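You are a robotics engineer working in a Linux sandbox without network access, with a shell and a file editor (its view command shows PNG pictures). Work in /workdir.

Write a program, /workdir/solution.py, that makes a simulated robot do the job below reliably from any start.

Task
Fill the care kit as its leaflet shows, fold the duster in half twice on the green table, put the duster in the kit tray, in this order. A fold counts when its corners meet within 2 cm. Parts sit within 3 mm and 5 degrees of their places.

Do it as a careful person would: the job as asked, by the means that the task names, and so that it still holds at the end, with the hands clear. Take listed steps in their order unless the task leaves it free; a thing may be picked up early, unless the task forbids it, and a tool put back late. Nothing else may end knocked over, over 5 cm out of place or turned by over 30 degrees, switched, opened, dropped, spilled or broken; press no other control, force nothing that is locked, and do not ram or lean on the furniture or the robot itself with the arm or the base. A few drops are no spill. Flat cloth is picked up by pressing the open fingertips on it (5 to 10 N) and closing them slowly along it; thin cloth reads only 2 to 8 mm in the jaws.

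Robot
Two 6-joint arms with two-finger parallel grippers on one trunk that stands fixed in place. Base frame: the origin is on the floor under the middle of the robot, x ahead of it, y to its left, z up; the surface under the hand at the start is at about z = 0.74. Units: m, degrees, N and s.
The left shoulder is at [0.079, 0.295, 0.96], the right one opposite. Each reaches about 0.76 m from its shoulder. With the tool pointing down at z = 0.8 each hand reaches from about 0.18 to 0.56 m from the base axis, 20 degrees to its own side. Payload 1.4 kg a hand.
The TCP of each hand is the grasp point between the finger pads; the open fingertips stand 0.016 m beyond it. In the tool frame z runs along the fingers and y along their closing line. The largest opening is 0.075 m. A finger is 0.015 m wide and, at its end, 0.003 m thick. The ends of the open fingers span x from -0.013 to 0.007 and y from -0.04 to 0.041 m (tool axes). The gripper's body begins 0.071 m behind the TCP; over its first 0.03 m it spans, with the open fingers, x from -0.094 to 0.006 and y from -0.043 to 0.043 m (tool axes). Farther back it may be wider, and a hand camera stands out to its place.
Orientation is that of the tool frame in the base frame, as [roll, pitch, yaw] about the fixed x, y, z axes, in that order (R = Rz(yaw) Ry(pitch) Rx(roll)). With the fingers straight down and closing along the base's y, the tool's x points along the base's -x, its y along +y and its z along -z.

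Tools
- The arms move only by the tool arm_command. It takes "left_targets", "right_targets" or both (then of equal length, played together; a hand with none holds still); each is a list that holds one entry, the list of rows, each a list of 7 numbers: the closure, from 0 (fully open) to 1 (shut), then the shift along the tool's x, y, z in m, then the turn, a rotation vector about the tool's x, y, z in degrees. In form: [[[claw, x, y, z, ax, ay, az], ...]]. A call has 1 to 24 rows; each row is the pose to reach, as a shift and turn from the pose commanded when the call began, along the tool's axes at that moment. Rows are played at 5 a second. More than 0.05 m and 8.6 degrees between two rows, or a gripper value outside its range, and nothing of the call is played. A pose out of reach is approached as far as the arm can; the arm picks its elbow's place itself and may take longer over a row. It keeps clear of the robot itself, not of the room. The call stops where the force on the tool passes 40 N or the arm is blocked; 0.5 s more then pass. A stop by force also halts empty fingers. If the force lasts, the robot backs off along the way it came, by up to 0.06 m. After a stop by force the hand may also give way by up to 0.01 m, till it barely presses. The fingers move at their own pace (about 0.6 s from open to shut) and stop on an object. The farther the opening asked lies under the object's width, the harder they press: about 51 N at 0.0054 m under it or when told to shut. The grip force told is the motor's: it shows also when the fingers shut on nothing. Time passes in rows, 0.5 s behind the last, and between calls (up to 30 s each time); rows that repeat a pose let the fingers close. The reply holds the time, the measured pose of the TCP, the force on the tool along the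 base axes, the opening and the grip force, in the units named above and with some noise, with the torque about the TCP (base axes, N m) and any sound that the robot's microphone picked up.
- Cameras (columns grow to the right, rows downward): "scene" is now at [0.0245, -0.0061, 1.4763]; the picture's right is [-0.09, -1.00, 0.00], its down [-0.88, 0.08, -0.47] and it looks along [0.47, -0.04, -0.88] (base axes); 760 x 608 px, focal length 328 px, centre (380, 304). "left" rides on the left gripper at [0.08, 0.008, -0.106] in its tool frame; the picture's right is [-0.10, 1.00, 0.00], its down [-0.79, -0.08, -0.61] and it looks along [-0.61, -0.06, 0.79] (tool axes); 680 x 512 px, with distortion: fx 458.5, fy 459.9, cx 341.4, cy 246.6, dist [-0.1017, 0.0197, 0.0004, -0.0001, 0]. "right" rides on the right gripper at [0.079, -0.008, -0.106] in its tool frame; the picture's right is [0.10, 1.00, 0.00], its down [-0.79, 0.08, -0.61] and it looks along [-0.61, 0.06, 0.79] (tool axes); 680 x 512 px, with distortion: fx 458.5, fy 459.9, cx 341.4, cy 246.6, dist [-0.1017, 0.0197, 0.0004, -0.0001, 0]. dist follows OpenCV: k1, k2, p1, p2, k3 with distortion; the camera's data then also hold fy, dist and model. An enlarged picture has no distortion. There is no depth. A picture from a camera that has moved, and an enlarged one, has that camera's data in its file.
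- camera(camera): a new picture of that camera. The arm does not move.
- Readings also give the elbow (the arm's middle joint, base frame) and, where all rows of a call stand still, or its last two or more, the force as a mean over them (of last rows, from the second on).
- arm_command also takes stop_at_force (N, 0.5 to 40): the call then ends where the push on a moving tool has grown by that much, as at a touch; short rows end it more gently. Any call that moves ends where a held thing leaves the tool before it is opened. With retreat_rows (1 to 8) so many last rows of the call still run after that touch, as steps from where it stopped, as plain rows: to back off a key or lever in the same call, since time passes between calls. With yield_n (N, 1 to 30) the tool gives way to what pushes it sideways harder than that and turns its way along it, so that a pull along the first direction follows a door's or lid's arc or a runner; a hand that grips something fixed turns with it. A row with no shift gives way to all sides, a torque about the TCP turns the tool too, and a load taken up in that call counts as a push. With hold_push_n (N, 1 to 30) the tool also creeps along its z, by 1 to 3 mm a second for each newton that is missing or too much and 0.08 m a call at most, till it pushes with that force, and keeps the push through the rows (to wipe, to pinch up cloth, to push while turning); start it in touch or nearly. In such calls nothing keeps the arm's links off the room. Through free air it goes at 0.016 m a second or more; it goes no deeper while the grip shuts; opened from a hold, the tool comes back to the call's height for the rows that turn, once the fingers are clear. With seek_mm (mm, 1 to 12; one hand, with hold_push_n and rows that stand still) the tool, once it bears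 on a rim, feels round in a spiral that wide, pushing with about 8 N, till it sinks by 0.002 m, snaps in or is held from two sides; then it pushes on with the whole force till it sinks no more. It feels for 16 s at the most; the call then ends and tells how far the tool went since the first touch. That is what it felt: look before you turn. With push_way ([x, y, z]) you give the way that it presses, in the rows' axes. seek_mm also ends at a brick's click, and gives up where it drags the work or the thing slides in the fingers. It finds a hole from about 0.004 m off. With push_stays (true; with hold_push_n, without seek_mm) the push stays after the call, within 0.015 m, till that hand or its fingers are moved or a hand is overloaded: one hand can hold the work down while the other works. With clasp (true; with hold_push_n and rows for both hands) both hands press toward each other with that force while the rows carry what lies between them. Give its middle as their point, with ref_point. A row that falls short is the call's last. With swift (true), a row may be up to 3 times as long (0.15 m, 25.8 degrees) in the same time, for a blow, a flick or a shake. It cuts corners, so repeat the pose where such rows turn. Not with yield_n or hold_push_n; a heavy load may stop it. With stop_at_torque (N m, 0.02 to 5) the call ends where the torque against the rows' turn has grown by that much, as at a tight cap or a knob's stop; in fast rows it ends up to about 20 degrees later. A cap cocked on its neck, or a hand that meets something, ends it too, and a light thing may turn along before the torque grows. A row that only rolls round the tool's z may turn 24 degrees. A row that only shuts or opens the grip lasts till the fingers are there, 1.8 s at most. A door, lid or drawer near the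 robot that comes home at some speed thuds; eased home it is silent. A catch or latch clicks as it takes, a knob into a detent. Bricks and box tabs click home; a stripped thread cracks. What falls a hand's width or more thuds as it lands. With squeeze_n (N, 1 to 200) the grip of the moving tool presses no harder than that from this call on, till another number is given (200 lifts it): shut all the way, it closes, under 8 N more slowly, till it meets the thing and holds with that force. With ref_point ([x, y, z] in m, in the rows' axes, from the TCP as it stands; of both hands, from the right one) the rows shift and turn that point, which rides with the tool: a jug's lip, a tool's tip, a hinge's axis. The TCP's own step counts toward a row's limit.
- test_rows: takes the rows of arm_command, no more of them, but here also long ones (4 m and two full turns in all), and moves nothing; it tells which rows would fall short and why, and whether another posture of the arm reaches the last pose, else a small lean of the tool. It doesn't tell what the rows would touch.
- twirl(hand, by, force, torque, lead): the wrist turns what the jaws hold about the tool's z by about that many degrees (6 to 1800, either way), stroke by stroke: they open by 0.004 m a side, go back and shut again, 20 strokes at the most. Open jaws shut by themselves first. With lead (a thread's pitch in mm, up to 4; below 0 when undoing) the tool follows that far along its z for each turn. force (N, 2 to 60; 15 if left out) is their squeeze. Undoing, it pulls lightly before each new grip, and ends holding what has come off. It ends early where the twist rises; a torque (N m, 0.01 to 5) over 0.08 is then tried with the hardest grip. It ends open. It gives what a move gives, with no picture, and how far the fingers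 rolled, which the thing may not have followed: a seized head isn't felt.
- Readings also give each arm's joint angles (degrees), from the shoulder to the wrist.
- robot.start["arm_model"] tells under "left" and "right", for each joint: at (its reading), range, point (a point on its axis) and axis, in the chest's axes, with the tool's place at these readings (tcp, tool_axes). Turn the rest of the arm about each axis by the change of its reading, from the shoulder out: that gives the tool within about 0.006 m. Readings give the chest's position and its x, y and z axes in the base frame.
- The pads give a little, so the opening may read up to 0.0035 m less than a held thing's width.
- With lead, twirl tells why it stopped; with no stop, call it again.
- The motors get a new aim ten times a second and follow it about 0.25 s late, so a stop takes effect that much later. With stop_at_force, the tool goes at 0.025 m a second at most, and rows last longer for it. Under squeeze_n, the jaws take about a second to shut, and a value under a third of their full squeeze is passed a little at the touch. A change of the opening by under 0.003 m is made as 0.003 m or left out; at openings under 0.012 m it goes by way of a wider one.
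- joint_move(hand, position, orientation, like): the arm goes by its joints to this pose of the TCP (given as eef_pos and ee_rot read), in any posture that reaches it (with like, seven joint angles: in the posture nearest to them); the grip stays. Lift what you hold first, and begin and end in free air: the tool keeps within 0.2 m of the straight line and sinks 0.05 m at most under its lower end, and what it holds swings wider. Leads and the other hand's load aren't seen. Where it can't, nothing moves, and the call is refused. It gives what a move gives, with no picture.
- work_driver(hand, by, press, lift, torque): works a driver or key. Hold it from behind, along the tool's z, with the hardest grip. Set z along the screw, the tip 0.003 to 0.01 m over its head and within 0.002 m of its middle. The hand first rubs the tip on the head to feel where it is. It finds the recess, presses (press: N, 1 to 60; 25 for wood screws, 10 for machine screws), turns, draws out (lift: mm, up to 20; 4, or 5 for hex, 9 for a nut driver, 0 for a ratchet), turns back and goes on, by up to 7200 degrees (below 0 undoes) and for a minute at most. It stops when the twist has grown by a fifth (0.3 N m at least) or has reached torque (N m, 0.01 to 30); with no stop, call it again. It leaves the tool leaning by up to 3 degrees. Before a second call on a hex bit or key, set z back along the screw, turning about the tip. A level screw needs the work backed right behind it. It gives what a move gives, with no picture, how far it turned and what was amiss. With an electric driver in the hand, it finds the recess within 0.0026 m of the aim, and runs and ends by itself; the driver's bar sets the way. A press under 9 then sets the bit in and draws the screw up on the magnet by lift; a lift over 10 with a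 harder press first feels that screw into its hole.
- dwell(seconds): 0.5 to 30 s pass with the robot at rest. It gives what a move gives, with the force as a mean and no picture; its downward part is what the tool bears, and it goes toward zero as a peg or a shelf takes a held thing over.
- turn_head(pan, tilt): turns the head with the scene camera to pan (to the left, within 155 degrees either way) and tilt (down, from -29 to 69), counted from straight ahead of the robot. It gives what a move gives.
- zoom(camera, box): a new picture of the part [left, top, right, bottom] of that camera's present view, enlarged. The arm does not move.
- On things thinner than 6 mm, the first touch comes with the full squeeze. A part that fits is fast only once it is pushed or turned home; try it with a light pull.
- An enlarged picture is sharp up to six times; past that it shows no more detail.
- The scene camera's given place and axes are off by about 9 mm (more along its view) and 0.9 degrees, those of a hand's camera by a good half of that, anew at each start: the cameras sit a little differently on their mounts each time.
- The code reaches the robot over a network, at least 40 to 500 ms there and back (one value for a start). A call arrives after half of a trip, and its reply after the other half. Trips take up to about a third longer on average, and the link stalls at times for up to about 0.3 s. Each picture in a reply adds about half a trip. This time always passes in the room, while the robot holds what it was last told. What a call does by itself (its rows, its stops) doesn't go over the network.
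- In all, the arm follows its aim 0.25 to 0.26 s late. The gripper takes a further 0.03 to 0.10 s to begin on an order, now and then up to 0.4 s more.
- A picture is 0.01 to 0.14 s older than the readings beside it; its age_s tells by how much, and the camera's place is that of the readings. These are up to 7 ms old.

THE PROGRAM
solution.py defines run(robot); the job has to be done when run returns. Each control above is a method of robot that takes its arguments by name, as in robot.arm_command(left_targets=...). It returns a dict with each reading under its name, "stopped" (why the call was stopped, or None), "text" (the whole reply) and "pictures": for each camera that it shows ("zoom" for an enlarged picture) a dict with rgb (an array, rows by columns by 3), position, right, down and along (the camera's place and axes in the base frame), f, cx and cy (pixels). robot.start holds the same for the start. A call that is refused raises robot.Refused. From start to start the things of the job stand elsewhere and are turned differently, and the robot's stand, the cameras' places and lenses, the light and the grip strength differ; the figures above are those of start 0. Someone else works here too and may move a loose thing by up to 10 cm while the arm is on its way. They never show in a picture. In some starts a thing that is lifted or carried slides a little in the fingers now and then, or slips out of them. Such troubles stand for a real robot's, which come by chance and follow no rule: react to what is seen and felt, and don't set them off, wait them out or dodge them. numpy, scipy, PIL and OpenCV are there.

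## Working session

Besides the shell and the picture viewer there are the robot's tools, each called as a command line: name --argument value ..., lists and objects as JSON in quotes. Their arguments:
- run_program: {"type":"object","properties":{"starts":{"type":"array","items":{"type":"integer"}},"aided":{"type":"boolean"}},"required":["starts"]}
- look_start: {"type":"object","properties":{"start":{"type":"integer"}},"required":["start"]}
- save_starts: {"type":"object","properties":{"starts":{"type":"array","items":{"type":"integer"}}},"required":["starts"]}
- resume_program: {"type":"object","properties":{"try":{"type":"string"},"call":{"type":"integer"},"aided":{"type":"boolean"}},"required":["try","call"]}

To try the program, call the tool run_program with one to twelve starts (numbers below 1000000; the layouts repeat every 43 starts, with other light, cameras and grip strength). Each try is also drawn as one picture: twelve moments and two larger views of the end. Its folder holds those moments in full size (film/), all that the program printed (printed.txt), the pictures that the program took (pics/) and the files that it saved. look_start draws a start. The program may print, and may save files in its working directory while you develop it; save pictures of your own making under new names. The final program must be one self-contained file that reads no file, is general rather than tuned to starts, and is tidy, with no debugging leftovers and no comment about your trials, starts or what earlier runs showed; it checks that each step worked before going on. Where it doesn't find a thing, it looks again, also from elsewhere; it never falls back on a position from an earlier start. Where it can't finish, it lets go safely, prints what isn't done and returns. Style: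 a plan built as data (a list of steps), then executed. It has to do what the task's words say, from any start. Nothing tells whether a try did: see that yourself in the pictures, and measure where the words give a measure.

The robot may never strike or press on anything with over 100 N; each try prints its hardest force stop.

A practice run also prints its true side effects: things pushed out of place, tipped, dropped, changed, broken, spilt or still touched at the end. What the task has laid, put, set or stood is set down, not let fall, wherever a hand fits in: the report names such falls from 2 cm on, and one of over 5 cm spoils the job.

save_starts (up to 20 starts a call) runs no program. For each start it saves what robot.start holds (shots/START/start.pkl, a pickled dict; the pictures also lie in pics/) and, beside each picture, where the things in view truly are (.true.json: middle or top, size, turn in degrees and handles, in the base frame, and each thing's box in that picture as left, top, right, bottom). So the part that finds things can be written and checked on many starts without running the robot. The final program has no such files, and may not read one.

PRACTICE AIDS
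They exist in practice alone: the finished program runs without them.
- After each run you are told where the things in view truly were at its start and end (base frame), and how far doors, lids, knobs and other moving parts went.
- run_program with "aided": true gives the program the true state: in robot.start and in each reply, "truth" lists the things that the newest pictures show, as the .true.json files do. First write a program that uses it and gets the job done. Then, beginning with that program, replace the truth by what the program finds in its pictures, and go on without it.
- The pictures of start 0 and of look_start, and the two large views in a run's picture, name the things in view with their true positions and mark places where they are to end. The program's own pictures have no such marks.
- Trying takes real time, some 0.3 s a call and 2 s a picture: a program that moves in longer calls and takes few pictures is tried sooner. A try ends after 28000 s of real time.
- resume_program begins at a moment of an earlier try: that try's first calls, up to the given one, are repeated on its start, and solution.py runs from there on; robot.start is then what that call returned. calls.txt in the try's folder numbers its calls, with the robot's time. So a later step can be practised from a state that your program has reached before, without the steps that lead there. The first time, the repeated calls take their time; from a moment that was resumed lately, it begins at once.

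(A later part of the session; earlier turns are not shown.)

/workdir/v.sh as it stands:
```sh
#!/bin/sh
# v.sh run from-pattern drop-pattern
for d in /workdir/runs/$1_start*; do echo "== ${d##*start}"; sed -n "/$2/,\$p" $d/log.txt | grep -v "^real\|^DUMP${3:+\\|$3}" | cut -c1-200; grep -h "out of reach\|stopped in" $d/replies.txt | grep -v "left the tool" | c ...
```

```bash
cd /workdir && cat src/d_things.py src/e_arm.py
```

```text
# ---------------------------------------------------------------- table and duster

TABLE_SIZE = np.array([0.616, 0.897])
TABLE_TONE = np.array([-0.12, -0.12])
DUSTER_SIDE = 0.323
DUSTER_Z = TABLE_Z + 0.001


def colour_cast(view):
    """The camera's colour cast, judged by the green table top."""
    pixels = np.stack(np.meshgrid(*(np.arange(0, n, 4) for n in view.size)), -1)
    level, red, blue = view.tones[::4, ::4].transpose(2, 0, 1)
    spot = view.on_plane(pixels, TABLE_Z)
    table = ((np.abs(spot[..., 0] - 0.53) < 0.3) & (np.abs(spot[..., 1]) < 0.55) & (level > 4.2)
             & (np.abs(red + blue + 0.26) < 0.09) & (np.abs(red - blue - 0.03) < 0.25))
    if table.sum() < 50:
        return np.zeros(2)
    return np.array([np.median(red[table]), np.median(blue[table])]) - TABLE_TONE


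def greenness(view):
    """About 1 on the green table, lit or in shadow, and 0 on everything else."""
    red, blue = view.tones[..., 1], view.tones[..., 2]
    return np.clip((-red - blue - 0.09) / 0.1, 0, 1) * np.clip((0.22 - red + blue) / 0.1, 0, 1)


def yellowness(view):
    """About 1 on the yellow duster and 0 on the table, the tray and the robot."""
    red, blue = view.tones[..., 1], view.tones[..., 2]
    return np.clip((-blue - 0.27) / 0.14, 0, 1) * np.clip((-red - blue - 0.27) / 0.1, 0, 1)


def table_corners(place):
    signs = np.array([[-1, 1], [-1, -1], [1, -1], [1, 1]])
    corners = np.c_[signs * TABLE_SIZE / 2, np.zeros(4)] @ about_z(np.degrees(place[2])).T
    return corners + (place[0], place[1], TABLE_Z)


def table_edges(place, near_side=True):
    c = table_corners(place)
    return joined([segment(c[i], c[(i + 1) % 4], 80) for i in range(0 if near_side else 1, 4)])


def find_table(view):
    """The table's middle and turn, roughly, or None."""
    cell, best = 0.005, (0.25, None)
    inner, outer = (np.round((TABLE_SIZE + grown) / cell / 2).astype(int) * 2 for grown in (0.0, 0.06))
    band = np.pad(np.pad(np.zeros(inner - 12), 6, constant_values=1), 6, constant_values=-1).astype(np.float32)
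    grid = np.stack(np.meshgrid(np.arange(-0.1, 1.3, cell), np.arange(-0.9, 0.9, cell), [TABLE_Z], indexing="ij"), -1)[:, :, 0]
    for turn in range(-20, 21, 2):
        spots = grid @ about_z(turn).T
        score = cv2.matchTemplate(sample(greenness(view), view.project(spots))[..., 0], band, cv2.TM_CCORR)
        score /= (band > 0).sum()
        if score.max() > best[0]:
            row, column = np.array(np.unravel_index(score.argmax(), score.shape)) + outer // 2
            best = score.max(), np.r_[spots[row, column, :2], np.radians(turn)]
    return best[1]


def fit_table(wide, close, place):
    """Lays the table's rim on its pictures. Returns the table's place and the scene camera's mounting error.

    The robot's stand may hide the near side, so that side counts only at the end, and only where it agrees.
    """
    mean = np.r_[np.zeros(6), place]
    sigma = np.r_[0.005, 0.005, 0.009, [0.009] * 3, 0.1, 0.1, 0.1]
    x, green = mean, {id(view): greenness(view) for view in [wide] + close}
    for views, reach, near_side in (([wide], 9, False), ([wide], 4, False), (close, 6, False), (close, 3, False),
                                    (close, 5, True), (close, 3, True)):
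        points, tangents = table_edges(x[6:], near_side)
        seen = []
        for view in views:
            edges = find_edges(view.nudged(x), points, tangents, reach, green[id(view)] * 100)
            sides = edges.pixels[:, None] + edges.normals[:, None] * np.array([-7, -4, 4, 7])[:, None]
            across = sample(green[id(view)], sides)[..., 0] if len(sides) else np.zeros((0, 4))
            clean = (across[:, :2].min(1) > 0.7) & (across[:, 2:].max(1) < 0.4)
            seen.append((view, Edges(*(part[clean] for part in edges))))

        def residuals(x):
            points = table_edges(x[6:], near_side)[0]
            return np.concatenate([misfit(view.nudged(x), points, edges) for view, edges in seen])

        x = solve(residuals, x, mean, sigma, reach / 3)[0]
    return x[6:], x[:6], int((np.abs(residuals(x)) < 1).sum())


def duster_rim(view, z=DUSTER_Z):
    """The duster's outline on the table, anticlockwise with a point every 4 mm, or None."""
    mask = cv2.morphologyEx((yellowness(view) > 0.5).astype(np.uint8), cv2.MORPH_OPEN, np.ones((3, 3)))
    pixels = border(mask)
    if len(pixels) < 100:
        return None
    points = ndimage.gaussian_filter1d(view.on_plane(pixels, z), 2, axis=0, mode="wrap")
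    way = np.r_[0, np.cumsum(norm(np.diff(points, axis=0)))]
    points = np.stack([np.interp(np.arange(0, way[-1], 0.004), way, c) for c in points.T], 1)
    tangents = unit(np.roll(points, -1, 0) - np.roll(points, 1, 0))
    edges = find_edges(view, points, tangents, 3)
    points[edges.index] = view.on_plane(edges.pixels, z)
    return points, tangents



def duster_corners(rim):
    """The four corners on an outline: near left, near right, far right, far left."""
    points = rim[0]
    turn = (cv2.minAreaRect((points[:, :2] * 1000).astype(np.float32))[2] + 45) % 90 - 45
    corners = []
    for way in (135, 225, 315, 45):
        tip = (points @ about_z(turn + way)[:, 0]).argmax()
        sides = [points[(tip + sign * np.arange(2, 7)) % len(points), :2] for sign in (-1, 1)]
        normals = np.array([np.linalg.svd(side - side.mean(0))[2][1] for side in sides])
        offsets = [normal @ (side.mean(0) - points[tip, :2]) for normal, side in zip(normals, sides)]
        step = np.linalg.lstsq(normals, offsets, rcond=0.3)[0]
        corners.append(points[tip] + np.r_[step, 0.0] * (norm(step) < 0.006))
    return np.array(corners)


def fingertip_pixels(view, expected):
    """Where the two dark fingertips end in a picture that has the duster behind them, or None."""
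    level, tips = view.smooth.max(2), []
    for column, row in expected.astype(int):
        left, top = max(column - 110, 0), max(row - 110, 0)
        window = level[top:row + 130, left:column + 110]
        dark, light = np.percentile(window, 3), np.median(window[:40])
        rows, columns = np.nonzero(largest_patch(window < (2 * dark + light) / 3))
        if light < 1.7 * dark or len(rows) < 500 or rows.min() < 5:
            return None
        tips.append([left + columns[rows <= rows.min() + 4].mean(), top + rows.min() - 1.0])
    return np.array(tips)


def contrast(view):
    """The picture as colour more than brightness, so that shadows count for little."""
    return view.tones * np.float32([25, 150, 150])


def fit_edges(view, prior, edges, free, least=40):
    """The nudge that lays known edges on a picture and its covariance, or None if too few of them match."""
    colours = contrast(view)
    wander = view.focal[0] * np.sqrt(np.trace(prior[3:, 3:]) + np.trace(prior[:3, :3]) / 0.3 ** 2)
    x = np.zeros(6)
    if wander > 15:
        shift = best_shift(view, *edges, min(3 * wander, 90), colours, free)
        x[3:5] = shift[::-1] * (1, -1) / view.focal
    for reach in [r for r in (20, 13, 9) if r < 2 * wander] + [6, 4, 3]:
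        found = find_edges(view.nudged(x), *edges, reach, colours if reach > 4 else None, free)
        x, spread = solve(lambda x: misfit(view.nudged(x), edges[0], found), x, np.zeros(6), prior, reach / 3)
    matching = (np.abs(misfit(view.nudged(x), edges[0], found)) < 1.2).sum()
    if matching < max(least, 0.6 * len(found.index)):
        return None
    return x, np.linalg.inv((np.linalg.inv(spread) + 7 * np.linalg.inv(prior)) / 8)


# ---------------------------------------------------------------- the arms

WIDEST = 0.075
WRIST = np.array([-0.044, 0.0, -0.1663])
UPPER_ARM, FOREARM, WRIST_LINK, SHOULDER_OUT = 0.264, 0.2522, 0.074, 0.02
FINGERTIP = np.array([0.003, 0.0, 0.016])
TIP_CORNERS = np.array([[0.005, -0.0392, 0.016], [0.005, 0.0392, 0.016]])
# A finger's sections from its tip back: z, thickness, and x of its two edges.
FINGER = np.array([[0.016, 0.0035, -0.003, 0.006], [0.011, 0.0045, -0.008, 0.006],
                   [-0.010, 0.0085, -0.022, 0.006], [-0.054, 0.025, -0.052, 0.006], [-0.071, 0.027, -0.066, 0.006]])

# What the readings leave out, and how large each part of it may be.
JOINTS, SAG, BASE_SHIFT, BASE_TURN, LINKS, MOUNT = (slice(a, b) for a, b in
                                                    ((0, 6), (6, 9), (9, 12), (12, 15), (15, 18), (18, 24)))
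BIAS_SPREAD = np.r_[0.012, 0.025, 0.025, 0.045, 0.035, 0.035, 0.035, 0.06, 0.1,
                    0.014, 0.01, 0.005, 0.007, 0.014, 0.007, [0.002] * 3, [0.004] * 3, [0.007] * 3]
PLAY = np.diag(np.r_[[0.0006] * 3, [0.002] * 3] ** 2)


def finger_points(opening, side):
    """Points all over one finger, in the tool frame."""
    z = np.r_[np.arange(0.016, -0.02, -0.004), np.arange(-0.02, -0.072, -0.0085)]
    thick, back, front = (np.interp(-z, -FINGER[:, 0], column) for column in FINGER.T[1:])
    return np.vstack([np.c_[back + (front - back) * a, side * (opening / 2 + thick * b), z]
                      for a in np.linspace(0, 1, 6) for b in (0, 1)])


def box_points(low, high, pitch=0.012):
    return np.stack(np.meshgrid(*(np.linspace(a, b, 2 + int((b - a) / pitch)) for a, b in zip(low, high))), -1).reshape(-1, 3)


class Arm:
    """One arm. Its readings are some degrees off, so it learns their bias from what its camera sees."""

    def __init__(self, name, start):
        self.name, self.side = name, 1 if name == "left" else -1
        self.base = np.array([0.06, 0.3 * self.side, 0.96])
        self.bias, self.doubt = np.zeros(len(BIAS_SPREAD)), np.diag(BIAS_SPREAD ** 2)
        self.opening = WIDEST
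        self.update(start)

    def update(self, reply):
        angles = reply[self.name + "_ee_rot"]
        self.reading = Pose(np.array(reply[self.name + "_eef_pos"], float),
                            Rotation.from_euler("xyz", angles, degrees=True).as_matrix())
        self.width = reply[self.name + "_gripper_width"]
        self.force = np.array(reply[self.name + "_ft_force"], float)

    def skeleton(self, reading):
        """Shoulder, elbow, the two wrist joints, and the axis that the arm bends about."""
        wrist = reading.outward(WRIST)
        ahead = unit(flat(wrist - self.base))
        across = np.cross(UP, ahead)
        pitch = wrist - WRIST_LINK * unit(reading.axes[:, 2] - across * (reading.axes[:, 2] @ across))
        shoulder = self.base + SHOULDER_OUT * ahead
        span, line = norm(pitch - shoulder), unit(pitch - shoulder)
        along = (span ** 2 + UPPER_ARM ** 2 - FOREARM ** 2) / (2 * span)
        elbow = shoulder + line * along + np.cross(line, across) * np.sqrt(max(UPPER_ARM ** 2 - along ** 2, 0.0))
        return shoulder, elbow, pitch, wrist, across

    def true(self, reading, bias=None):
        """Where the tool is when it reads so."""
        bias = self.bias if bias is None else bias
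        *chain, across = self.skeleton(reading)
        links = unit(np.diff(chain, axis=0))
        axes = UP, across, across, across, np.cross(across, links[2]), reading.axes[:, 2]
        weight = reading.outward([-0.03, 0.0, -0.11])
        turns = bias[JOINTS].copy()
        turns[1:4] += bias[SAG] * ((weight - chain[:3]) @ np.cross(across, UP))
        pose = reading.shifted(bias[LINKS] @ links)
        for point, axis, turn in reversed(list(zip([self.base, *chain, chain[3]], axes, turns))):
            pose = pose.turned_about(point, turned(axis * turn))
        return pose.turned_about(self.base, turned(bias[BASE_TURN])).shifted(bias[BASE_SHIFT])

    def aim(self, pose):
        """What the tool has to read to be at a pose."""
        reading = pose
        for _ in range(3):
            got = self.true(reading)
            reading = Pose(reading.at + pose.at - got.at, pose.axes @ got.axes.T @ reading.axes)
        return reading

    @property
    def pose(self):
        return self.true(self.reading)

    def leeway(self, pose):
        """How far a pose is inside the arm's limits, a degree of a joint counting as 2 mm. Below 0 it is outside."""
        reading = self.aim(pose)
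        shoulder, elbow, pitch, wrist, across = self.skeleton(reading)
        link, forearm, span = unit(wrist - pitch), unit(pitch - elbow), norm(pitch - shoulder)
        bend = np.degrees(np.arctan2(np.cross(forearm, link) @ across, forearm @ link))
        roll = np.degrees(np.arccos(np.clip(reading.axes[:, 0] @ np.cross(across, link), -1, 1)))
        return min(UPPER_ARM + FOREARM - span, span - 0.13, norm(flat(wrist - self.base)) - 0.09,
                   0.002 * (88 - abs(bend - 13.8)), 0.002 * (118 - roll))

    def reaches(self, pose, spare=0.01):
        return self.leeway(pose) > spare

    def drawn_in(self, pose):
        """The pose, moved toward the arm's base as far as its reach requires."""
        inward = unit(flat(self.base - pose.at))
        nearer = (pose.shifted(inward * way) for way in np.arange(0, 0.2, 0.004))
        return next((p for p in nearer if self.reaches(p)), pose)

    def heading_to(self, point):
        return bearing(point - self.base)

    def camera(self, view, bias):
        """Where the camera was that took a picture at the present reading."""
        tool = self.true(self.reading, bias)
        axes = tool.axes @ turned(bias[MOUNT][3:]) @ self.reading.axes.T @ view.axes
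        return Pose(tool.outward(self.reading.inward(view.eye) + bias[MOUNT][:3]), axes)

    def free_of_hand(self, view):
        """1 where the picture shows the room, 0 where it may show the hand itself."""
        free, pose = np.ones(view.size[::-1], np.float32), self.pose
        shapes = [finger_points(self.width, side) for side in (-1, 1)]
        for shape in shapes + [box_points((-0.09, -0.068, -0.085), (0.008, 0.068, -0.062))]:
            hull = cv2.convexHull(np.round(view.project(pose.outward(shape))).astype(np.int32))
            cv2.fillConvexPoly(free, hull, 0.0)
            cv2.polylines(free, [hull], True, 0.0, int(6 * view.pixels_per_mm(pose.at)))
        return free

    def learn_tips(self, view, pixels):
        """Takes in where the corners of the open fingertips appear in a picture."""
        def residuals(bias):
            corners = self.true(self.reading, bias).outward(TIP_CORNERS)
            return (view.placed(*self.camera(view, bias)).project(corners) - pixels).ravel()

        for scale in (40.0, 8.0):
            bias = solve(residuals, self.bias, self.bias, self.doubt, scale, 8)[0]
        self.bias, self.doubt = solve(residuals, bias, self.bias, self.doubt, 1.5)

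    def learn(self, view, fit):
        """Takes in a picture of known things and returns it in its true place, or None if they don't match.

        `fit` gets the picture where it should be and the covariance of that; it returns a nudge and its covariance.
        """
        expected = self.camera(view, self.bias)
        slope = slopes(lambda bias: expected.gap(self.camera(view, bias)), self.bias, np.eye(len(self.bias)) * 0.01) / 0.01
        prior = slope @ self.doubt @ slope.T + PLAY
        view = view.placed(*expected)
        found = fit(view, prior)
        if found is None or found[0] @ np.linalg.solve(prior, found[0]) > 60:
            return None
        gain = self.doubt @ slope.T @ np.linalg.inv(prior)
        self.bias = self.bias + gain @ found[0]
        self.doubt = self.doubt - gain @ (prior - found[1]) @ gain.T
        return view.nudged(found[0])


# ---------------------------------------------------------------- moving and looking

ROWS_A_CALL = 24
TRAVEL_Z = 0.88


def row_count(start, end, step, degrees):
    gap = start.gap(end)
    return int(max(norm(gap[:3]) / step, np.degrees(norm(gap[3:])) / degrees)) + 1


class Trouble(Exception):
    """Something that the job needs has not worked."""


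class Body:
    """The robot's controls, in true poses."""

    def __init__(self, robot):
        self.robot = robot
        self.left, self.right = self.arms = Arm("left", robot.start), Arm("right", robot.start)
        self.stopped = None

    def call(self, control, **arguments):
        reply = getattr(self.robot, control)(**arguments)
        for arm in self.arms:
            arm.update(reply)
        self.stopped = reply["stopped"]
        return reply["text"]

    def picture(self, camera, box=None):
        if box is None:
            return self.robot.camera(camera=camera)["pictures"][camera]
        return self.robot.zoom(camera=camera, box=[int(v) for v in box])["pictures"]["zoom"]

    def play(self, rows, limp=False, **options):
        """Plays, for each arm, rows of (reading, opening). Returns whether they ran to their end.

        A limp load may seem to leave the jaws while it shifts in them; then the rows go on.
        """
        while any(rows.values()):
            limits = (0.1, 18) if options.get("swift") else (0.045, 8)
            lead_in = max(row_count(arm.reading, steps[0][0], *limits) for arm, steps in rows.items())
            targets = {}
            for arm, steps in rows.items():
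                steps[:1] = [(arm.reading.toward(steps[0][0], (i + 1) / lead_in), steps[0][1]) for i in range(lead_in)]
                gaps = [(arm.reading.gap(reading), opening) for reading, opening in steps[:ROWS_A_CALL]]
                targets[arm.name + "_targets"] = [[[float(1 - opening / WIDEST), *gap[:3].tolist(), *np.degrees(gap[3:]).tolist()]
                                                   for gap, opening in gaps]]
            last = re.search(r"stopped in row (\d+)", self.call("arm_command", **targets, **options))
            played = max(int(last[1]), 1) if last else ROWS_A_CALL
            for arm, steps in rows.items():
                arm.opening = steps[:played][-1][1]
                del steps[:played]
            if self.stopped and not (limp and "left the tool" in self.stopped):
                return False
        return True

    def rows_through(self, paths, step, degrees=6.5, before=None):
        """Rows that take each arm through its poses in straight lines, the arms in step with each other."""
        rows = before or {arm: [] for arm in paths}
        for poses in zip(*paths.values()):
            legs = {arm: (rows[arm][-1][0] if rows[arm] else arm.reading, arm.aim(pose)) for arm, pose in zip(paths, poses)}
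            count = max(row_count(a, b, step, degrees) for a, b in legs.values())
            for arm, (a, b) in legs.items():
                rows[arm] += [(a.toward(b, (i + 1) / count), arm.opening) for i in range(count)]
        return rows

    def move(self, paths, step=0.03, **options):
        return self.play(self.rows_through(paths, step), **options)

    def settle(self, poses, within=0.001, tries=3):
        """Corrects what the soft joints have left of a move."""
        for _ in range(tries):
            gaps = {arm: arm.pose.gap(pose) for arm, pose in poses.items()}
            off = {arm: [poses[arm]] for arm, gap in gaps.items() if norm(gap[:3]) + 0.06 * norm(gap[3:]) > within}
            if not off or not self.move(off, step=0.01):
                return

    def grip(self, arms, opening, rows=1, **options):
        steps = {arm: [(arm.reading, w) for w in np.linspace(arm.opening, opening, rows + 1)[1:]] for arm in arms}
        return self.play(steps, **options)

    def travel(self, arm, pose, height=TRAVEL_Z):
        """Goes up, over everything on the table, and down to a pose. The wrist never rolls round by its back."""
        start, end = arm.pose.raised_to(height), pose.raised_to(height)
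        ring = min(0.25, *(norm(flat(p.at - arm.base)) for p in (start, end)))
        swings = [arm.heading_to(p.at) for p in (start, end)]
        rolls = [(bearing(np.cross(p.axes[:, 1], UP)) - swing + 180) % 360 - 180 for p, swing in zip((start, end), swings)]
        upright = [Pose(p.at, about_z(-swing - roll) @ p.axes) for p, swing, roll in zip((start, end), swings, rolls)]
        path = []
        for share in np.linspace(0, 1, 5):
            at, axes = upright[0].toward(upright[1], share)
            at = at + unit(flat(at - arm.base)) * max(0.0, ring - norm(flat(at - arm.base)))
            path.append(arm.drawn_in(Pose(at, about_z(arm.heading_to(at) + np.interp(share, (0, 1), rolls)) @ axes)))
        rows = self.rows_through({arm: path[:1] * 2}, 0.04)
        rows = self.rows_through({arm: path[1:] + path[-1:]}, 0.08, 15, rows)
        if not self.play(self.rows_through({arm: [pose]}, 0.03, before=rows), swift=True):
            raise Trouble(f"the {arm.name} arm was stopped on its way: {self.stopped}")

    def park(self, arm):
        """Takes an arm aside, out of the head's view of the table."""
        pose = Pose(arm.base + (0.07, 0.26 * arm.side, 0.02), attitude(75 * arm.side, 0))
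        if norm(arm.pose.at - pose.at) > 0.05:
            self.travel(arm, pose)


def leaning(arm, tool_point, at, turn=0.0, least=0, most=56):
    """The least leaning pose within reach that brings a point of the tool to a place, or None."""
    for lean in range(least, most + 1, 2):
        pose = placing(tool_point, at, attitude(arm.heading_to(at) + turn, lean))
        if arm.reaches(pose):
            return pose
    return None
```

```bash
cd /workdir && cat src/g_cell.py dev/devx.py
```

```text
# ---------------------------------------------------------------- the workplace

HEAD_TILT = 54
# Where each hand looks at the duster from: ahead and outward of its middle, height, turn and lean.
SIGHTS = ((-0.10, 0.04, 0.97, 0, 0), (-0.03, 0.0, 0.93, 35, 10), (-0.14, 0.10, 0.89, 0, 28), (0.03, 0.10, 0.90, -30, 20),
          (0.08, 0.03, 0.88, 0, 30), (-0.06, -0.10, 0.88, 0, 14), (-0.10, 0.02, 0.88, -35, 4))


class Cell(Body):
    """The robot with what it knows of its table."""

    def __init__(self, robot):
        super().__init__(robot)
        self.head = self.table = self.rim = None
        self.mount, self.casts = np.zeros(6), {}

    def from_head(self, at=None, half_width=0.28):
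        """A picture from the head, whole or enlarged about a point."""
        box = None
        if at is not None:
            half = np.array([1.0, 0.8]) * half_width * 1000 * self.head.pixels_per_mm(at)
            middle = np.clip(self.head.project(at), half, self.head.size - half)
            box = np.r_[middle - half, middle + half]
        return View(self.picture("scene", box), self.casts["scene"]).nudged(self.mount)

    def from_hand(self, arm, box=None):
        """A picture from a hand, in the place that its readings give."""
        return View(self.picture(arm.name, box), self.casts.get(arm.name, (0.0, 0.0)))

    def survey_table(self):
        for arm in self.arms:
            self.park(arm)
        for pan, tilt in ((0, HEAD_TILT), (0, HEAD_TILT + 8), (10, HEAD_TILT), (-10, HEAD_TILT)):
            self.call("turn_head", pan=pan, tilt=tilt)
            picture = self.picture("scene")
            self.casts["scene"] = colour_cast(View(picture))
            self.head, self.mount = View(picture, self.casts["scene"]), np.zeros(6)
            place = find_table(self.head)
            if place is None:
                continue
            close = [self.from_head(at_height(place, TABLE_Z) + (x, y, 0)) for x in (-0.16, 0.16) for y in (0.25, -0.25)]
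            self.table, self.mount, matching = fit_table(self.head, close, place)
            if matching > 120:
                self.head = self.head.nudged(self.mount)
                return
        raise Trouble("the green table was not found")

    def survey_duster(self):
        rim = duster_rim(self.from_head())
        if rim is None:
            raise Trouble("the duster was not found")
        self.rim = duster_rim(self.from_head(rim[0].mean(0), 0.27))

    def landmarks(self):
        points, tangents = table_edges(self.table)
        open_side = (points[:, 0] < self.table[0]) | (points[:, 1] > self.table[1] + 0.2)
        return joined([self.rim, (points[open_side], tangents[open_side])])

    def sight(self, arm):
        """A picture from a hand, from which its arm learns where it truly is. None if nothing known is in it."""
        return arm.learn(self.from_hand(arm),
                         lambda view, prior: fit_edges(view, prior, self.landmarks(), arm.free_of_hand(view)))

    def find_fingertips(self, arm):
        middle = self.rim[0].mean(0)
        for height, back in ((0.88, 0.08), (0.91, 0.1), (0.86, 0.04)):
            self.travel(arm, leaning(arm, np.zeros(3), at_height(middle - back * unit(flat(middle - arm.base)), height)))
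            view = self.from_hand(arm, (150, 66, 530, 352))
            pixels = fingertip_pixels(view, view.project(arm.reading.outward(TIP_CORNERS)))
            if pixels is not None:
                return arm.learn_tips(view, pixels)
        raise Trouble(f"the {arm.name} fingertips could not be made out")

    def calibrate(self, arm):
        self.grip([arm], WIDEST)
        self.find_fingertips(arm)
        middle, seen = flat(self.rim[0].mean(0)), 0
        for ahead, outward, height, turn, lean in SIGHTS:
            pose = leaning(arm, np.zeros(3), middle + (ahead, outward * arm.side, height), turn * arm.side, lean)
            if pose is not None:
                self.travel(arm, pose)
                seen += self.sight(arm) is not None
        self.park(arm)
        if seen < 4:
            raise Trouble(f"the {arm.name} hand's camera did not recognise the table")


import pickle, time
np.set_printoptions(precision=3,suppress=True,linewidth=170)
LAY={0: [0.423, 0.032, 0.535, -0.02], 1: [0.499, -0.004, 0.585, -0.07], 2: [0.413, 0.119, 0.535, 0.08], 3: [0.499, 0.02, 0.585, -0.02], 4: [0.439, 0.134, 0.535, 0.08], 5: [0.474, 0.029, 0.585, -0.02], 6: [0.479, 0.073, 0.585, 0.03], 7: [0.445, -0.034, 0.535, -0.07], 8: [0.434, 0.024, 0.535, -0.02], 9: [0.51, 0.149, 0.585, 0.08], 10: [0.489, 0.084, 0.585, 0.03], 11: [0.488, -0.079, 0.585, -0.12], 12: [0.475, -0.006, 0.585, -0.07], 13: [0.467, 0.133, 0.585, 0.08], 14: [0.537, 0.109, 0.635, 0.03], 15: [0.488, 0.064, 0.585, 0.03], 16: [0.4, 0.08, 0.485, 0.03], 17: [0.524, 0.063, 0.635, 0.03], 18: [0.504, 0.03, 0.585, -0.02], 19: [0.426, -0.011, 0.535, -0.07], 20: [0.42, 0.011, 0.535, -0.02], 21: [0.408, 0.133, 0.535, 0.08], 22: [0.378, 0.077, 0.485, 0.03], 23: [0.506, -0.032, 0.585, -0.07], 24: [0.457, 0.019, 0.585, -0.02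], 25: [0.465, 0.018, 0.585, -0.02], 26: [0.427, -0.013, 0.535, -0.07], 27: [0.459, -0.087, 0.585, -0.12], 28: [0.435, 0.049, 0.535, -0.02], 29: [0.549, 0.019, 0.635, -0.02], 30: [0.452, 0.068, 0.535, 0.03], 31: [0.47, -0.03, 0.585, -0.07], 32: [0.539, 0.084, 0.635, 0.03], 33: [0.536, -0.031, 0.635, -0.07], 34: [0.5, 0.069, 0.585, 0.03], 35: [0.533, 0.014, 0.635, -0.02], 36: [0.497, 0.062, 0.585, 0.03], 37: [0.484, 0.116, 0.585, 0.03], 38: [0.487, 0.066, 0.585, 0.03], 39: [0.503, 0.123, 0.585, 0.08], 40: [0.422, -0.031, 0.535, -0.07], 41: [0.469, 0.074, 0.585, 0.03], 42: [0.528, 0.115, 0.635, 0.08]}
def layout(robot):
    T=robot.start['truth']; k=[t for t in T if t['name']=='duster'][0]['centre'][:2]+[t for t in T if t['name']=='green table'][0]['top'][:2]
    return min(LAY,key=lambda s:norm(np.subtract(LAY[s],k)))
def to_map(c,P):
    t=c.true_table; return (np.array(P,float)-[t[0],t[1],0])@about_z(np.degrees(c.table[2])).T+[c.table[0],c.table[1],0]
def setup(robot,arms=(0,1)):
    c=Cell(robot); c.true_table=[t for t in robot.start['truth'] if t['name']=='green table'][0]['top']
    c.survey_table(); c.survey_duster()
    for i in arms: c.calibrate(c.arms[i])
    return c
def shot(c,at,w=0.25):
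    half=np.array([1,.8])*w*1000*c.head.pixels_per_mm(at); m=c.head.project(at)
    return c.robot.zoom(camera='scene',box=[int(v) for v in np.r_[m-half,m+half]])['truth']
def cloth(c,tag,at=None,w=.25):
    T=shot(c,c.rim[0].mean(0) if at is None else at,w); t=[t for t in T if t['name']=='duster'][0]; C=to_map(c,t['own_corners'])
    open('tags.txt','a').write(f"{tag.replace(' ','_')} {c.robot.n}\n")
    print(tag,(C*1e3-[0,0,740]).round().astype(int).tolist(),'top',t['top_z'],'open',t['lies_open']); return C
def mm(v): return (np.asarray(v)*1e3).round(1).tolist()
import builtins, traceback
_log=open('log.txt','w')
def print(*a): builtins.print(*a,file=_log,flush=True)
class Proxy:
    def __init__(s,r): s.r=r; s.start=r.start; s.Refused=r.Refused; s.f=open('replies.txt','w'); s.n=0
    def __getattr__(s,name):
        def call(**k):
            r=getattr(s.r,name)(**k); s.n+=1
            s.f.write(f"#{s.n} {name} { {a:(len(b[0]) if 'targets' in a else b) for a,b in k.items()} }\n")
            if name not in('camera','zoom'): s.f.write(r['text']+'\n')
            s.f.flush(); return r
        return call
def run(robot):
    t0=time.time()
    try: experiment(Proxy(robot))
    except Exception: print(traceback.format_exc()[-600:])
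    print('real',round(time.time()-t0))
def dump(c,name):
    c.call('dwell',seconds=.5); print('DUMP',name,c.robot.n)
    slim=lambda v:{k:x for k,x in v.__dict__.items() if k not in('rgb','smooth','tones')}
    pickle.dump(dict(arms=[(a.bias,a.doubt,a.opening) for a in c.arms],head=slim(c.head),rest={k:v for k,v in c.__dict__.items() if k not in('robot','left','right','arms','head')}),open(name+'.pkl','wb'))
def restore(robot,path):
    S=pickle.load(open(path,'rb')); c=Cell(robot); c.__dict__.update(S['rest']); c.head=object.__new__(View); c.head.__dict__.update(S['head'])
    for a,(b,d,o) in zip(c.arms,S['arms']): a.bias,a.doubt,a.opening=b,d,o
    return c
def next_job():
    import json; Q=json.load(open('/workdir/dev/queue.json')); json.dump(Q[1:],open('/workdir/dev/queue.json','w')); print('JOB',Q[0]); return Q[0]
def cached(robot,s,run='033',name='fold2'):
    c=restore(robot,f'/workdir/runs/{run}_start{s}/{name}.pkl'); c.left.opening=c.right.opening=WIDEST
    c.park(c.left); c.park(c.right); c.call('turn_head',pan=0,tilt=HEAD_TILT); return c
```

```bash
cd /workdir && cat dev/ya.py dev/y1.py; cat dev/pick.py dev/mont.py w.sh
```

```text
import os
TIP=np.array([.005,0,.016]); XX=np.array([1.,0,0]); Y=np.array([0,1.,0])
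def dirv(b): return about_z(b)[:,0]
def spread(C): return mm(max(norm(p-q) for p in C for q in C))
def ready(robot):
    s=layout(robot); path=f'/workdir/dev/cal/{s}.pkl'
    if os.path.exists(path):
        c=restore(robot,path); c.left.opening=c.right.opening=WIDEST; c.park(c.left); c.park(c.right); c.call('turn_head',pan=0,tilt=HEAD_TILT)
        c.rim=(np.array([[*LAY[s][:2],.74]]),None)
    else:
        c=setup(robot); dump(c,path[:-4])
    c.x0=c.table[0]-.308; return c,s
def pairs(tag,C): print(' ',tag,'SPREAD',spread(C),'far T-B',mm(C[2]-C[1])[:2],'held T-B',mm(C[3]-C[0])[:2],'held-far',mm((C[0]+C[3]-C[1]-C[2])/2)[:2])
CAM=box_points((.068,-.028,-.137),(.108,.028,-.097),.02); BODY=box_points((-.094,-.066,-.101),(.006,.066,-.071),.02); WR=box_points((-.075,-.035,-.2),(-.01,.035,-.1),.03)
def room(a,p):
    pts=p.outward(np.vstack([CAM,BODY,WR])); return min(a.leeway(p),np.maximum(pts[:,0]-.165,pts[:,2]-.84).min()+.002,pts[:,2].min()-.735)
def facing(c,m,u,half,lean,tilt,spare=.012):
    """u points left; tilt>0: tips point outward."""
    best=None
    for t in sorted(np.arange(tilt-48,tilt+49,3.),key=lambda t:abs(t-tilt)):
        if abs(t)>45: continue
        T=turned(-u*np.radians(t)); P={a:placing(TIP,m+u*half*a.side,T@attitude(bearing(-u*a.side),lean)) for a in c.arms}
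        r=min(room(a,p) for a,p in P.items())
        if best is None or r>best[0]: best=r,t,P
        if r>spare: break
    c.info.append((round(best[1]),round(best[0]*1e3))); return best[2]
def level(c,m,u,half,lean):
    P={}
    for a in c.arms:
        opts=[(l,t,placing(TIP,m+u*half*a.side,attitude(bearing(-u*a.side)+t*a.side,l))) for _,l,t in sorted((l-lean+1.3*abs(t),l,t) for l in range(lean,35,3) for t in range(-20,36,5))]
        l,t,P[a]=next((o for o in opts if room(a,o[2])>.012),None) or max(opts,key=lambda o:room(a,o[2])); c.info.append(('L',l,t))
    return P
def follow(c,W,**k): return c.move({a:[P[a] for P in W] for a in W[0]},limp=True,**k)
def down(c,arms): return np.mean([a.reading.axes.T@-UP for a in arms],0).tolist()
def gather(c,poses,w,force,out=0.,u=Y,step=0.,inward=XX):
    """step: how much higher the finger on the `inward` side stands."""
    arms=list(poses); c.grip(arms,w); tip=lambda x:np.arcsin(step/max(x,.02)); ax=np.cross(inward,UP)
    poses={a:p.turned_about(p.outward(TIP),turned(ax*tip(w))).shifted(UP*step/2) for a,p in poses.items()}
    for a,p in poses.items(): c.travel(a,p.shifted(-p.axes[:,2]*.04),height=.84)
    low={a:p.shifted(UP*.007) for a,p in poses.items()}
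    c.move({a:[p] for a,p in low.items()},step=.01); c.settle(low)
    n=min(14,int(w/.0032)); ws=[w]*8+list(np.linspace(w,0,n+1)[1:])+[0]*2
    c.play({a:[(a.reading.turned_about(a.reading.outward(TIP),turned(ax*(tip(x)-tip(w)))).shifted(u*a.side*out*min(1,i/8)),x) for i,x in enumerate(ws)] for a in arms},limp=True,hold_push_n=force,push_way=down(c,arms))
    print(' shut',[mm(a.pose.outward(TIP)-p.outward(TIP)) for a,p in poses.items()],[a.width for a in arms],c.stopped and c.stopped[:60]); return {a:a.pose.outward(TIP) for a in arms}
def note(c,tag): open('tags.txt','a').write(f"{tag} {c.robot.n}\n")
def peek(c,a,tag,box=(170,90,510,345)): c.from_hand(a,box); note(c,tag)
def clear(c,arms):
    if len(arms)>1:
        d=unit(flat(c.left.pose.at-c.right.pose.at))
        c.move({a:[a.drawn_in(a.pose.shifted(UP*.03+d*a.side*.03+[0,.05*a.side,0]))] for a in arms})
    for a in sorted(arms,key=lambda a:a.pose.at[0]): c.park(a)
def let_go(c,arms,way,w=.022):
    c.grip(arms,w,4,limp=True)
    c.move({a:[a.drawn_in(a.pose.shifted(-a.pose.axes[:,2]*d+way*e)) for d,e in((.012,.003),(.05,.006))] for a in arms},step=.008,limp=True)
def fold1(c,inset=.025,lean=16,pull=.004,drag=.04,tilt=30,z=.008):
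    c.survey_duster(); K=duster_corners(c.rim); C=cloth(c,'start'); c.info=[]
    u=unit(flat(K[0]+K[3]-K[1]-K[2])); M=at_height(K.mean(0),TABLE_Z); half=norm(K[0]+K[3]-K[1]-K[2])/4-inset
    end=np.array([np.clip(.35,c.x0+.05,c.x0+.13),max(0,c.table[1]+.045),TABLE_Z+z]); top=end+XX*(.17+drag)+UP*(.175-z)
    P=level(c,M,u,half,lean); gather(c,P,.037,6); half+=pull; assert min(a.width for a in c.arms)>.001
    W=[{a:p.shifted(UP*.03) for a,p in P.items()},facing(c,(M+UP*.175)*.7+top*.3,u,half,lean,0),facing(c,top,Y,half,lean,12)]; follow(c,W,step=.02)
    W=[facing(c,m,Y,half,lean,t) for m,t in (((top+end+XX*.02)/2-UP*drag*.2,tilt*.6),(end+XX*.02+UP*.006,tilt),(end,tilt))]; follow(c,W,step=.012)
    print(' plan',c.info); let_go(c,c.arms,-XX); clear(c,c.arms)
    C=cloth(c,'fold1',end+XX*.08); print('GAPS',mm(C[3]-C[0])[:2],mm(C[2]-C[1])[:2])
def rect(c):
    c.survey_duster(); K=duster_corners(c.rim)
    if norm(K[0]-K[1])<norm(K[1]-K[2]): K=np.roll(K,1,0)
    return at_height(K.mean(0),TABLE_Z),unit(flat(K[1]+K[2]-K[0]-K[3])),K
def spin(c,offset=-15,r=.10,force=3,stretch=.002,rows=22,gy=.0):
    M,u,K=rect(c); u=u*np.sign(-u[1]); h=bearing(u); G=np.array([np.clip(.415,c.x0+.18,c.x0+.205),max(0.,c.table[1]+gy),TABLE_Z])
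    def at(k): return {a:M+(G-M)*[min(1,1.5*k),np.clip(2*k-1,0,1),0]-a.side*dirv(h*(1-k)+offset)*(r+stretch*k) for a in c.arms}
    def path(k):
        P={}
        for a,p in at(k).items():
            head=.45*a.heading_to(p)-.55*90*a.side
            P[a]=next((q for q in (placing(TIP,p,attitude(head-(head-a.heading_to(p))*max(0,l-34)/14,l)) for l in range(22,45)) if a.reaches(q,.015)),placing(TIP,p,attitude(a.heading_to(p),44)))
        return P
    P=path(0); c.grip(c.arms,0)
    print(' spinplan',[[(round(a.leeway(p)*1e3),round(np.degrees(np.arccos(-p.axes[2,2])))) for a,p in path(k).items()] for k in(0,.5,1)])
    for a,p in P.items(): c.travel(a,p.shifted(UP*.03),height=.84)
    c.move({a:[p.shifted(UP*.006)] for a,p in P.items()},step=.01); pw=down(c,c.arms)
    c.grip(list(P),0,7,hold_push_n=force,push_way=pw); dz={a:(a.pose.outward(TIP)-P[a].outward(TIP))[2] for a in P}
    W=[path(k) for k in np.linspace(0,1,rows+1)[1:]]; W+=W[-1:]*2
    c.play({a:[(a.aim(w[a].shifted(UP*dz[a])),0) for w in W] for a in P},limp=True,hold_push_n=force,push_way=pw)
    print(' spun',c.stopped,mm(list(dz.values())),[mm(a.pose.outward(TIP)-W[-1][a].outward(TIP)) for a in P])
    c.move({a:[a.pose.shifted(UP*.04)] for a in P},step=.01); clear(c,list(P))
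    C=cloth(c,'turned',G); print('GAPS',mm(C[3]-C[0])[:2],mm(C[2]-C[1])[:2],'angle',round(bearing(C[1]+C[2]-C[0]-C[3])),'len',mm(norm(C[1]-C[0]))); return C
def near_end(c):
    c.survey_duster(); K=duster_corners(c.rim); K=K[np.argsort(K[:,0])]; near=K[:2][np.argsort(K[:2,1])]; far=K[2:][np.argsort(K[2:,1])]
    n=unit(flat(far.mean(0)-near.mean(0))); return at_height(near[0],TABLE_Z),at_height(near[1],TABLE_Z),n,np.cross(UP,n)
def flip(c,C,a0=-.002,w=.039,force=12,ia=.013,ic=.022,lean=28,pull=.003,tilt=-25,grip=.042,zl=.012,zs=.014,wo=.05,static=1,out=.004,side=.005,step=.0015):
    R,Lf=c.right,c.left; Cl,O,n,u=near_end(c); d=a0+w/2; c.info=[]
    ats={R:Cl+n*(d-.002)+u*ic,Lf:O+n*(d-.003)-u*ia}; M=(ats[R]+ats[Lf])/2; half=norm(ats[R]-ats[Lf])/2; v=unit(ats[Lf]-ats[R])
    got=gather(c,level(c,M,v,half,lean),w,force,out,u,step,n); half+=pull; peek(c,Lf,'jaws')
    D=cloth(c,'pinched',M+n*.1,.22); print(' gath',mm((D-C)@n)); M=at_height((got[R]+got[Lf])/2,TABLE_Z); assert min(a.width for a in c.arms)>.001
    F=max(c.x0+.195,.43); B=np.array([F-.178,M[1],TABLE_Z+.17])
    follow(c,[facing(c,M+UP*.025,u,half,lean,5),facing(c,(M+B)/2+UP*.01,u,half,lean,15),facing(c,B,Y,half,lean,15)],step=.015)
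    D=cloth(c,'dragged',B+[.18,0,-.17],.18); pairs('dragged',D)
    far=at_height(D[[1,2]].mean(0),TABLE_Z); n=unit(flat(far-B)-Y*(half+side)); u=np.cross(UP,n); E=far-u*(half+side)-n*grip; mid=E-n*.03; print(' F',mm(F),mm(far[:2]),'dir',round(bearing(n)))
    P=lambda x,z,t:facing(c,E+n*x+UP*z,u,half,lean,t)
    Q=P(0,zl,tilt); t=c.info[-1][0]; follow(c,[P(-.12,.135,5),P(-.075,.075,tilt*.7),P(-.04,.03,tilt),P(-.015,zl+.004,tilt),Q],step=.012); c.settle(Q,.002,1)
    D=cloth(c,'laid',mid,.14); pairs('laid',D); print(' far moved',mm(D[[1,2]].mean(0)-far)[:2]); peek(c,Lf,'h1')
    cl=n*np.cos(np.radians(t))+UP*np.sin(np.radians(t)); sh=-cl*wo/2*static+UP*(abs(cl[2])*wo/2*(1-abs(static)))
    c.play({a:[(a.aim(p.shifted(sh*k)),wo*k) for k in (.15,.3,.5,.75,1,1,1)] for a,p in Q.items()},limp=True); pairs('open',cloth(c,'open',mid,.14)); peek(c,Lf,'h2')
    x=sh@n-wo/2*cl@n
    def low(x,t):
        P(x+wo/2,zs,t); t=c.info.pop()[0]; return P(x+wo/2*np.cos(np.radians(t)),zs+wo/2*abs(np.sin(np.radians(t))),t)
    follow(c,[low(x+.004,0),low(.01,10),low(.04,15)],step=.008); peek(c,Lf,'h3')
    c.move({a:[a.drawn_in(a.pose.shifted(UP*.04))] for a in c.arms},step=.02,limp=True); print(' plan',c.info)
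    clear(c,c.arms); C=cloth(c,'fold2',mid,.14); pairs('END',C); print(' far moved',mm(C[[1,2]].mean(0)-far)[:2]); return C
def ends(rim,M,u,band=.022):
    d=rim[0]-M; near=abs(d@np.cross(UP,u))<band; t=d@u
    return t[near&(t<0)].max(),t[near&(t>0)].min()
def stow(c,C,w=.05,force=10,frac=.55,a0=-.008,tilt=30,step=.005):
    R=c.right; c.survey_duster(); K=duster_corners(c.rim); mid=at_height(K.mean(0),TABLE_Z); e=unit(flat(K[2]-K[1])); u=np.cross(UP,e)
    E=at_height(K[1]+(K[2]-K[1])*frac,TABLE_Z); t0,t1=ends(c.rim,E+u*.08,u); E=E+u*(.08+t0)
    def pose(p,h,t=0):
        Q=[placing(TIP,p,turned(dirv(h)*np.radians(t))@attitude(h,l)) for l in range(0,45,3)]; return next((q for q in Q if R.reaches(q,.015)),Q[-1])
    h=bearing(e); got=gather(c,{R:pose(E+u*(a0+w/2),h)},w,force,step=step,inward=u)[R]; D=cloth(c,'gripped',mid,.14); print(' moved',mm((D-C)@u)); peek(c,R,'edge')
    tray=np.array([c.table[0]-.146,c.table[1]-.266,.745]); L=.13; end=tray+[(frac-.5)*.16,-.065,.010]; H=.766+.175; top=at_height(end+Y*(L+.025),H)
    W=[pose(at_height(got+u*.01,.78),h),pose(at_height(got+u*.06,.85),h),pose(at_height(got+u*.09,H),h),pose(top,0)]
    V=[pose(at_height(top,.745+L+.015),0,5),pose(at_height(end+Y*(L*.5+.012),.745+L*.5),0,tilt*.6),pose(end+Y*.015+UP*.006,0,tilt),pose(end,0,tilt)]
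    print(' room',[round(R.leeway(p)*1e3) for p in W+V]); c.move({R:W},step=.012,limp=True); c.call('dwell',seconds=.5); D=cloth(c,'hang',tray+Y*.08+UP*.1,.18); print(' hang',mm(D-D.mean(0)))
    c.move({R:V},step=.008,limp=True); pairs('put',cloth(c,'put',tray,.16))
    let_go(c,[R],-Y,.03); c.park(R); C=cloth(c,'final',tray,.16); pairs('TRAY',C)
def experiment(robot):
    c,s=ready(robot); fold1(c); C=spin(c)
    J,K={0:(dict(),dict()),10:(dict(static=0,wo=.06),dict(w=.042)),14:(dict(tilt=0),dict(step=.007)),9:(dict(zl=.02),dict(force=7)),29:(dict(static=-1,wo=.03),dict(frac=.65)),22:(dict(tilt=-15,wo=.035),dict(w=.06))}[s]; print('VAR',J,K)
    C=flip(c,C,**J); stow(c,C,**K)
import sys,re,os
# pick.py RUN "starts" tags...  -> montage of the head zooms logged with these tags (+N: Nth picture after)
run,starts=sys.argv[1],sys.argv[2].split(); out=[]
for s in starts:
    d=f'/workdir/runs/{run}_start{s}'; idx=dict(l.split()[:2] for l in open(d+'/tags.txt')) if os.path.exists(d+'/tags.txt') else {}
    P=sorted(f for f in os.listdir(d+'/pics') if f.endswith('.png'))
    for t in sys.argv[4:]:
        m=re.match(r'(.*?)([+-]\d+)?$',t); n=idx.get(m[1])
        if n is None: out.append(f'{d}/pics/000_scene.png'); continue
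        k=[i for i,f in enumerate(P) if int(f.split('_')[0])==int(n)][0]; out.append(f'{d}/pics/'+P[min(len(P)-1,k+int(m[2] or 0))])
os.system(f'python3 /workdir/dev/mont.py {len(sys.argv)-4} {sys.argv[3]} '+' '.join(out))
import sys,cv2,numpy as np,glob,os
def montage(files,cols,out,w=500,flip=True):
    ims=[]
    for f in files:
        im=cv2.imread(f) if isinstance(f,str) else f
        if isinstance(f,str) and flip and ('left' in f or 'right' in f): im=im[::-1,::-1].copy()
        h=int(w*0.78); s=min(w/im.shape[1],h/im.shape[0])
        im=cv2.resize(im,None,fx=s,fy=s,interpolation=cv2.INTER_AREA)
        c=np.zeros((h,w,3),np.uint8); c[:im.shape[0],:im.shape[1]]=im[:h,:w]
        if isinstance(f,str): cv2.putText(c,os.path.basename(f)[:-4],(3,14),0,0.5,(0,0,255),1)
        ims.append(c)
    while len(ims)%cols: ims.append(ims[0]*0)
    cv2.imwrite(out,np.vstack([np.hstack(ims[i:i+cols]) for i in range(0,len(ims),cols)]))
if __name__=='__main__':
    montage(sys.argv[3:],int(sys.argv[1]),'/workdir/pics/m.png',int(sys.argv[2]))
#!/bin/sh
/workdir/v.sh $1 ${2:-VAR} "^dragged\|^laid\|^put\|^hang\|^gripped\|^pinched\|^swept\|^open\|^start\|^fold1\|spinplan\|spun\|^final\|outline\|  put\| room\| plan\|  dragged${3:+\\|$3}"
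```

```bash
cd /workdir && ls runs/039_start0 runs/039_start0/pics | head -80; cat runs/039_start0/tags.txt; head -30 runs/039_start0/calls.txt; cat runs/039_start0/log.txt
```

```text
runs/039_start0:
calls.txt
film
film.png
log.txt
pics
printed.txt
replies.txt
solution.py
tags.txt

runs/039_start0/pics:
000_left.json
000_left.png
000_right.json
000_right.png
000_scene.json
000_scene.png
005_scene.json
005_scene.png
006_zoom.json
006_zoom.png
007_zoom.json
007_zoom.png
028_zoom.json
028_zoom.png
029_scene.json
029_scene.png
030_zoom.json
030_zoom.png
044_zoom.json
044_zoom.png
045_scene.json
045_scene.png
046_zoom.json
046_zoom.png
060_zoom.json
060_zoom.png
061_zoom.json
061_zoom.png
063_zoom.json
063_zoom.png
067_zoom.json
067_zoom.png
068_zoom.json
068_zoom.png
070_zoom.json
070_zoom.png
071_zoom.json
071_zoom.png
074_zoom.json
074_zoom.png
080_zoom.json
080_zoom.png
081_scene.json
081_scene.png
082_zoom.json
082_zoom.png
092_zoom.json
092_zoom.png
093_zoom.json
093_zoom.png
098_zoom.json
098_zoom.png
102_zoom.json
102_zoom.png
106_zoom.json
106_zoom.png
start 6
fold1 22
turned 35
jaws 47
pinched 48
dragged 50
laid 53
h1 54
open 56
h2 57
h3 59
fold2 64
gripped 74
edge 75
hang 79
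put 82
final 86
1 3.0 s arm_command
2 6.4 s arm_command
3 7.5 s turn_head
4 7.6 s camera
5 7.7 s zoom
6 7.8 s zoom
7 8.8 s arm_command
8 13.0 s arm_command
9 17.1 s arm_command
10 18.8 s arm_command
11 19.6 s arm_command
12 20.3 s arm_command
13 21.1 s arm_command
14 28.2 s arm_command
15 32.0 s arm_command
16 37.5 s arm_command
17 39.0 s arm_command
18 41.0 s arm_command
19 42.2 s arm_command
20 46.5 s arm_command
21 50.9 s arm_command
22 51.0 s zoom
23 51.0 s camera
24 51.1 s zoom
25 52.2 s arm_command
26 56.0 s arm_command
27 59.9 s arm_command
28 61.1 s arm_command
29 63.0 s arm_command
30 68.5 s arm_command
start [[248, 201, 1], [262, -123, 1], [585, -115, 1], [570, 208, 1]] top 0.743 open 1.0
 shut [[3.5, -0.5, 0.7], [2.5, 1.7, -1.7]] [0.0018, 0.0018] None
 plan [('L', 16, 0), ('L', 16, 0), (0, 34), (12, 20), (18, 93), (30, 58), (30, 51)]
fold1 [[496, 201, 1], [493, -122, 1], [493, -125, 2], [492, 194, 2]] top 0.756 open 0.52
GAPS [-3.9, -7.1] [0.1, -3.0]
 spinplan [[(136, 22), (159, 22)], [(155, 22), (119, 22)], [(155, 22), (65, 22)]]
 spun None [1.3, -0.9] [[5.6, -0.9, 1.1], [0.6, 1.6, -1.3]]
turned [[260, 87, 1], [580, 68, 1], [584, 67, 2], [265, 81, 2]] top 0.756 open 0.52
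GAPS [5.1, -5.9] [4.0, -0.9] angle -3 len 320.9
VAR {} {}
 shut [[8.6, -5.3, -1.5], [6.2, 2.9, -2.1]] [0.0027, 0.003] None
pinched [[285, 71, 1], [569, 71, 1], [571, 72, 2], [285, 71, 5]] top 0.76 open 0.48
 gath [26.2, -11.2, -13.4, 20.7]
dragged [[251, 78, 165], [431, 63, 1], [432, 64, 2], [250, 77, 169]] top 0.929 open 0.32
  dragged SPREAD 247.5 far T-B [1.0, 1.0] held T-B [-1.0, -1.0] held-far [-181.3, 13.9]
 F 430.0 [431.4, 63.3] dir -6
laid [[391, 65, 12], [440, 58, 1], [443, 58, 2], [393, 64, 15]] top 0.77 open 0.28
  laid SPREAD 53.6 far T-B [3.0, 0.1] held T-B [2.0, -1.0] held-far [-49.6, 6.7]
 far moved [10.1, -5.3]
open [[380, 57, 12], [440, 59, 1], [443, 59, 2], [382, 50, 31]] top 0.78 open 0.28
  open SPREAD 68.0 far T-B [3.0, 0.1] held T-B [2.1, -7.0] held-far [-60.4, -5.5]
 plan [('L', 28, 0), ('L', 28, 0), (5, 40), (15, 51), (15, 113), (-25, 39), (5, 86), (-18, 73), (-25, 53), (-25, 46), (0, 70), (10, 69), (15, 68)]
fold2 [[407, 60, 20], [440, 59, 1], [443, 59, 2], [412, 59, 18]] top 0.761 open 0.28
  END SPREAD 40.3 far T-B [3.0, 0.1] held T-B [5.0, -0.9] held-far [-32.0, 1.0]
 far moved [10.1, -4.3]
 shut [[-2.6, 1.6, -4.4]] [0.0] None
gripped [[402, 73, 19], [436, 73, 1], [439, 73, 2], [409, 72, 18]] top 0.761 open 0.28
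 moved [12.9, 13.9, 13.9, 13.0]
 room [87, 52, 17, 30, 57, 90, 88, 86]
hang [[402, 73, 20], [436, 73, 1], [439, 73, 2], [409, 71, 18]] top 0.761 open 0.29
 hang [[-19.5, 0.7, 9.8], [14.5, 0.2, -9.2], [17.5, 0.3, -8.2], [-12.5, -1.2, 7.8]]
put [[402, 73, 20], [436, 73, 1], [439, 73, 2], [409, 71, 18]] top 0.761 open 0.29
  put SPREAD 41.2 far T-B [3.0, 0.1] held T-B [7.0, -1.9] held-far [-32.0, -0.5]
final [[402, 73, 20], [436, 73, 1], [439, 73, 2], [409, 71, 18]] top 0.761 open 0.29
  TRAY SPREAD 41.2 far T-B [3.0, 0.1] held T-B [7.0, -1.9] held-far [-32.0, -0.5]
real 251
```

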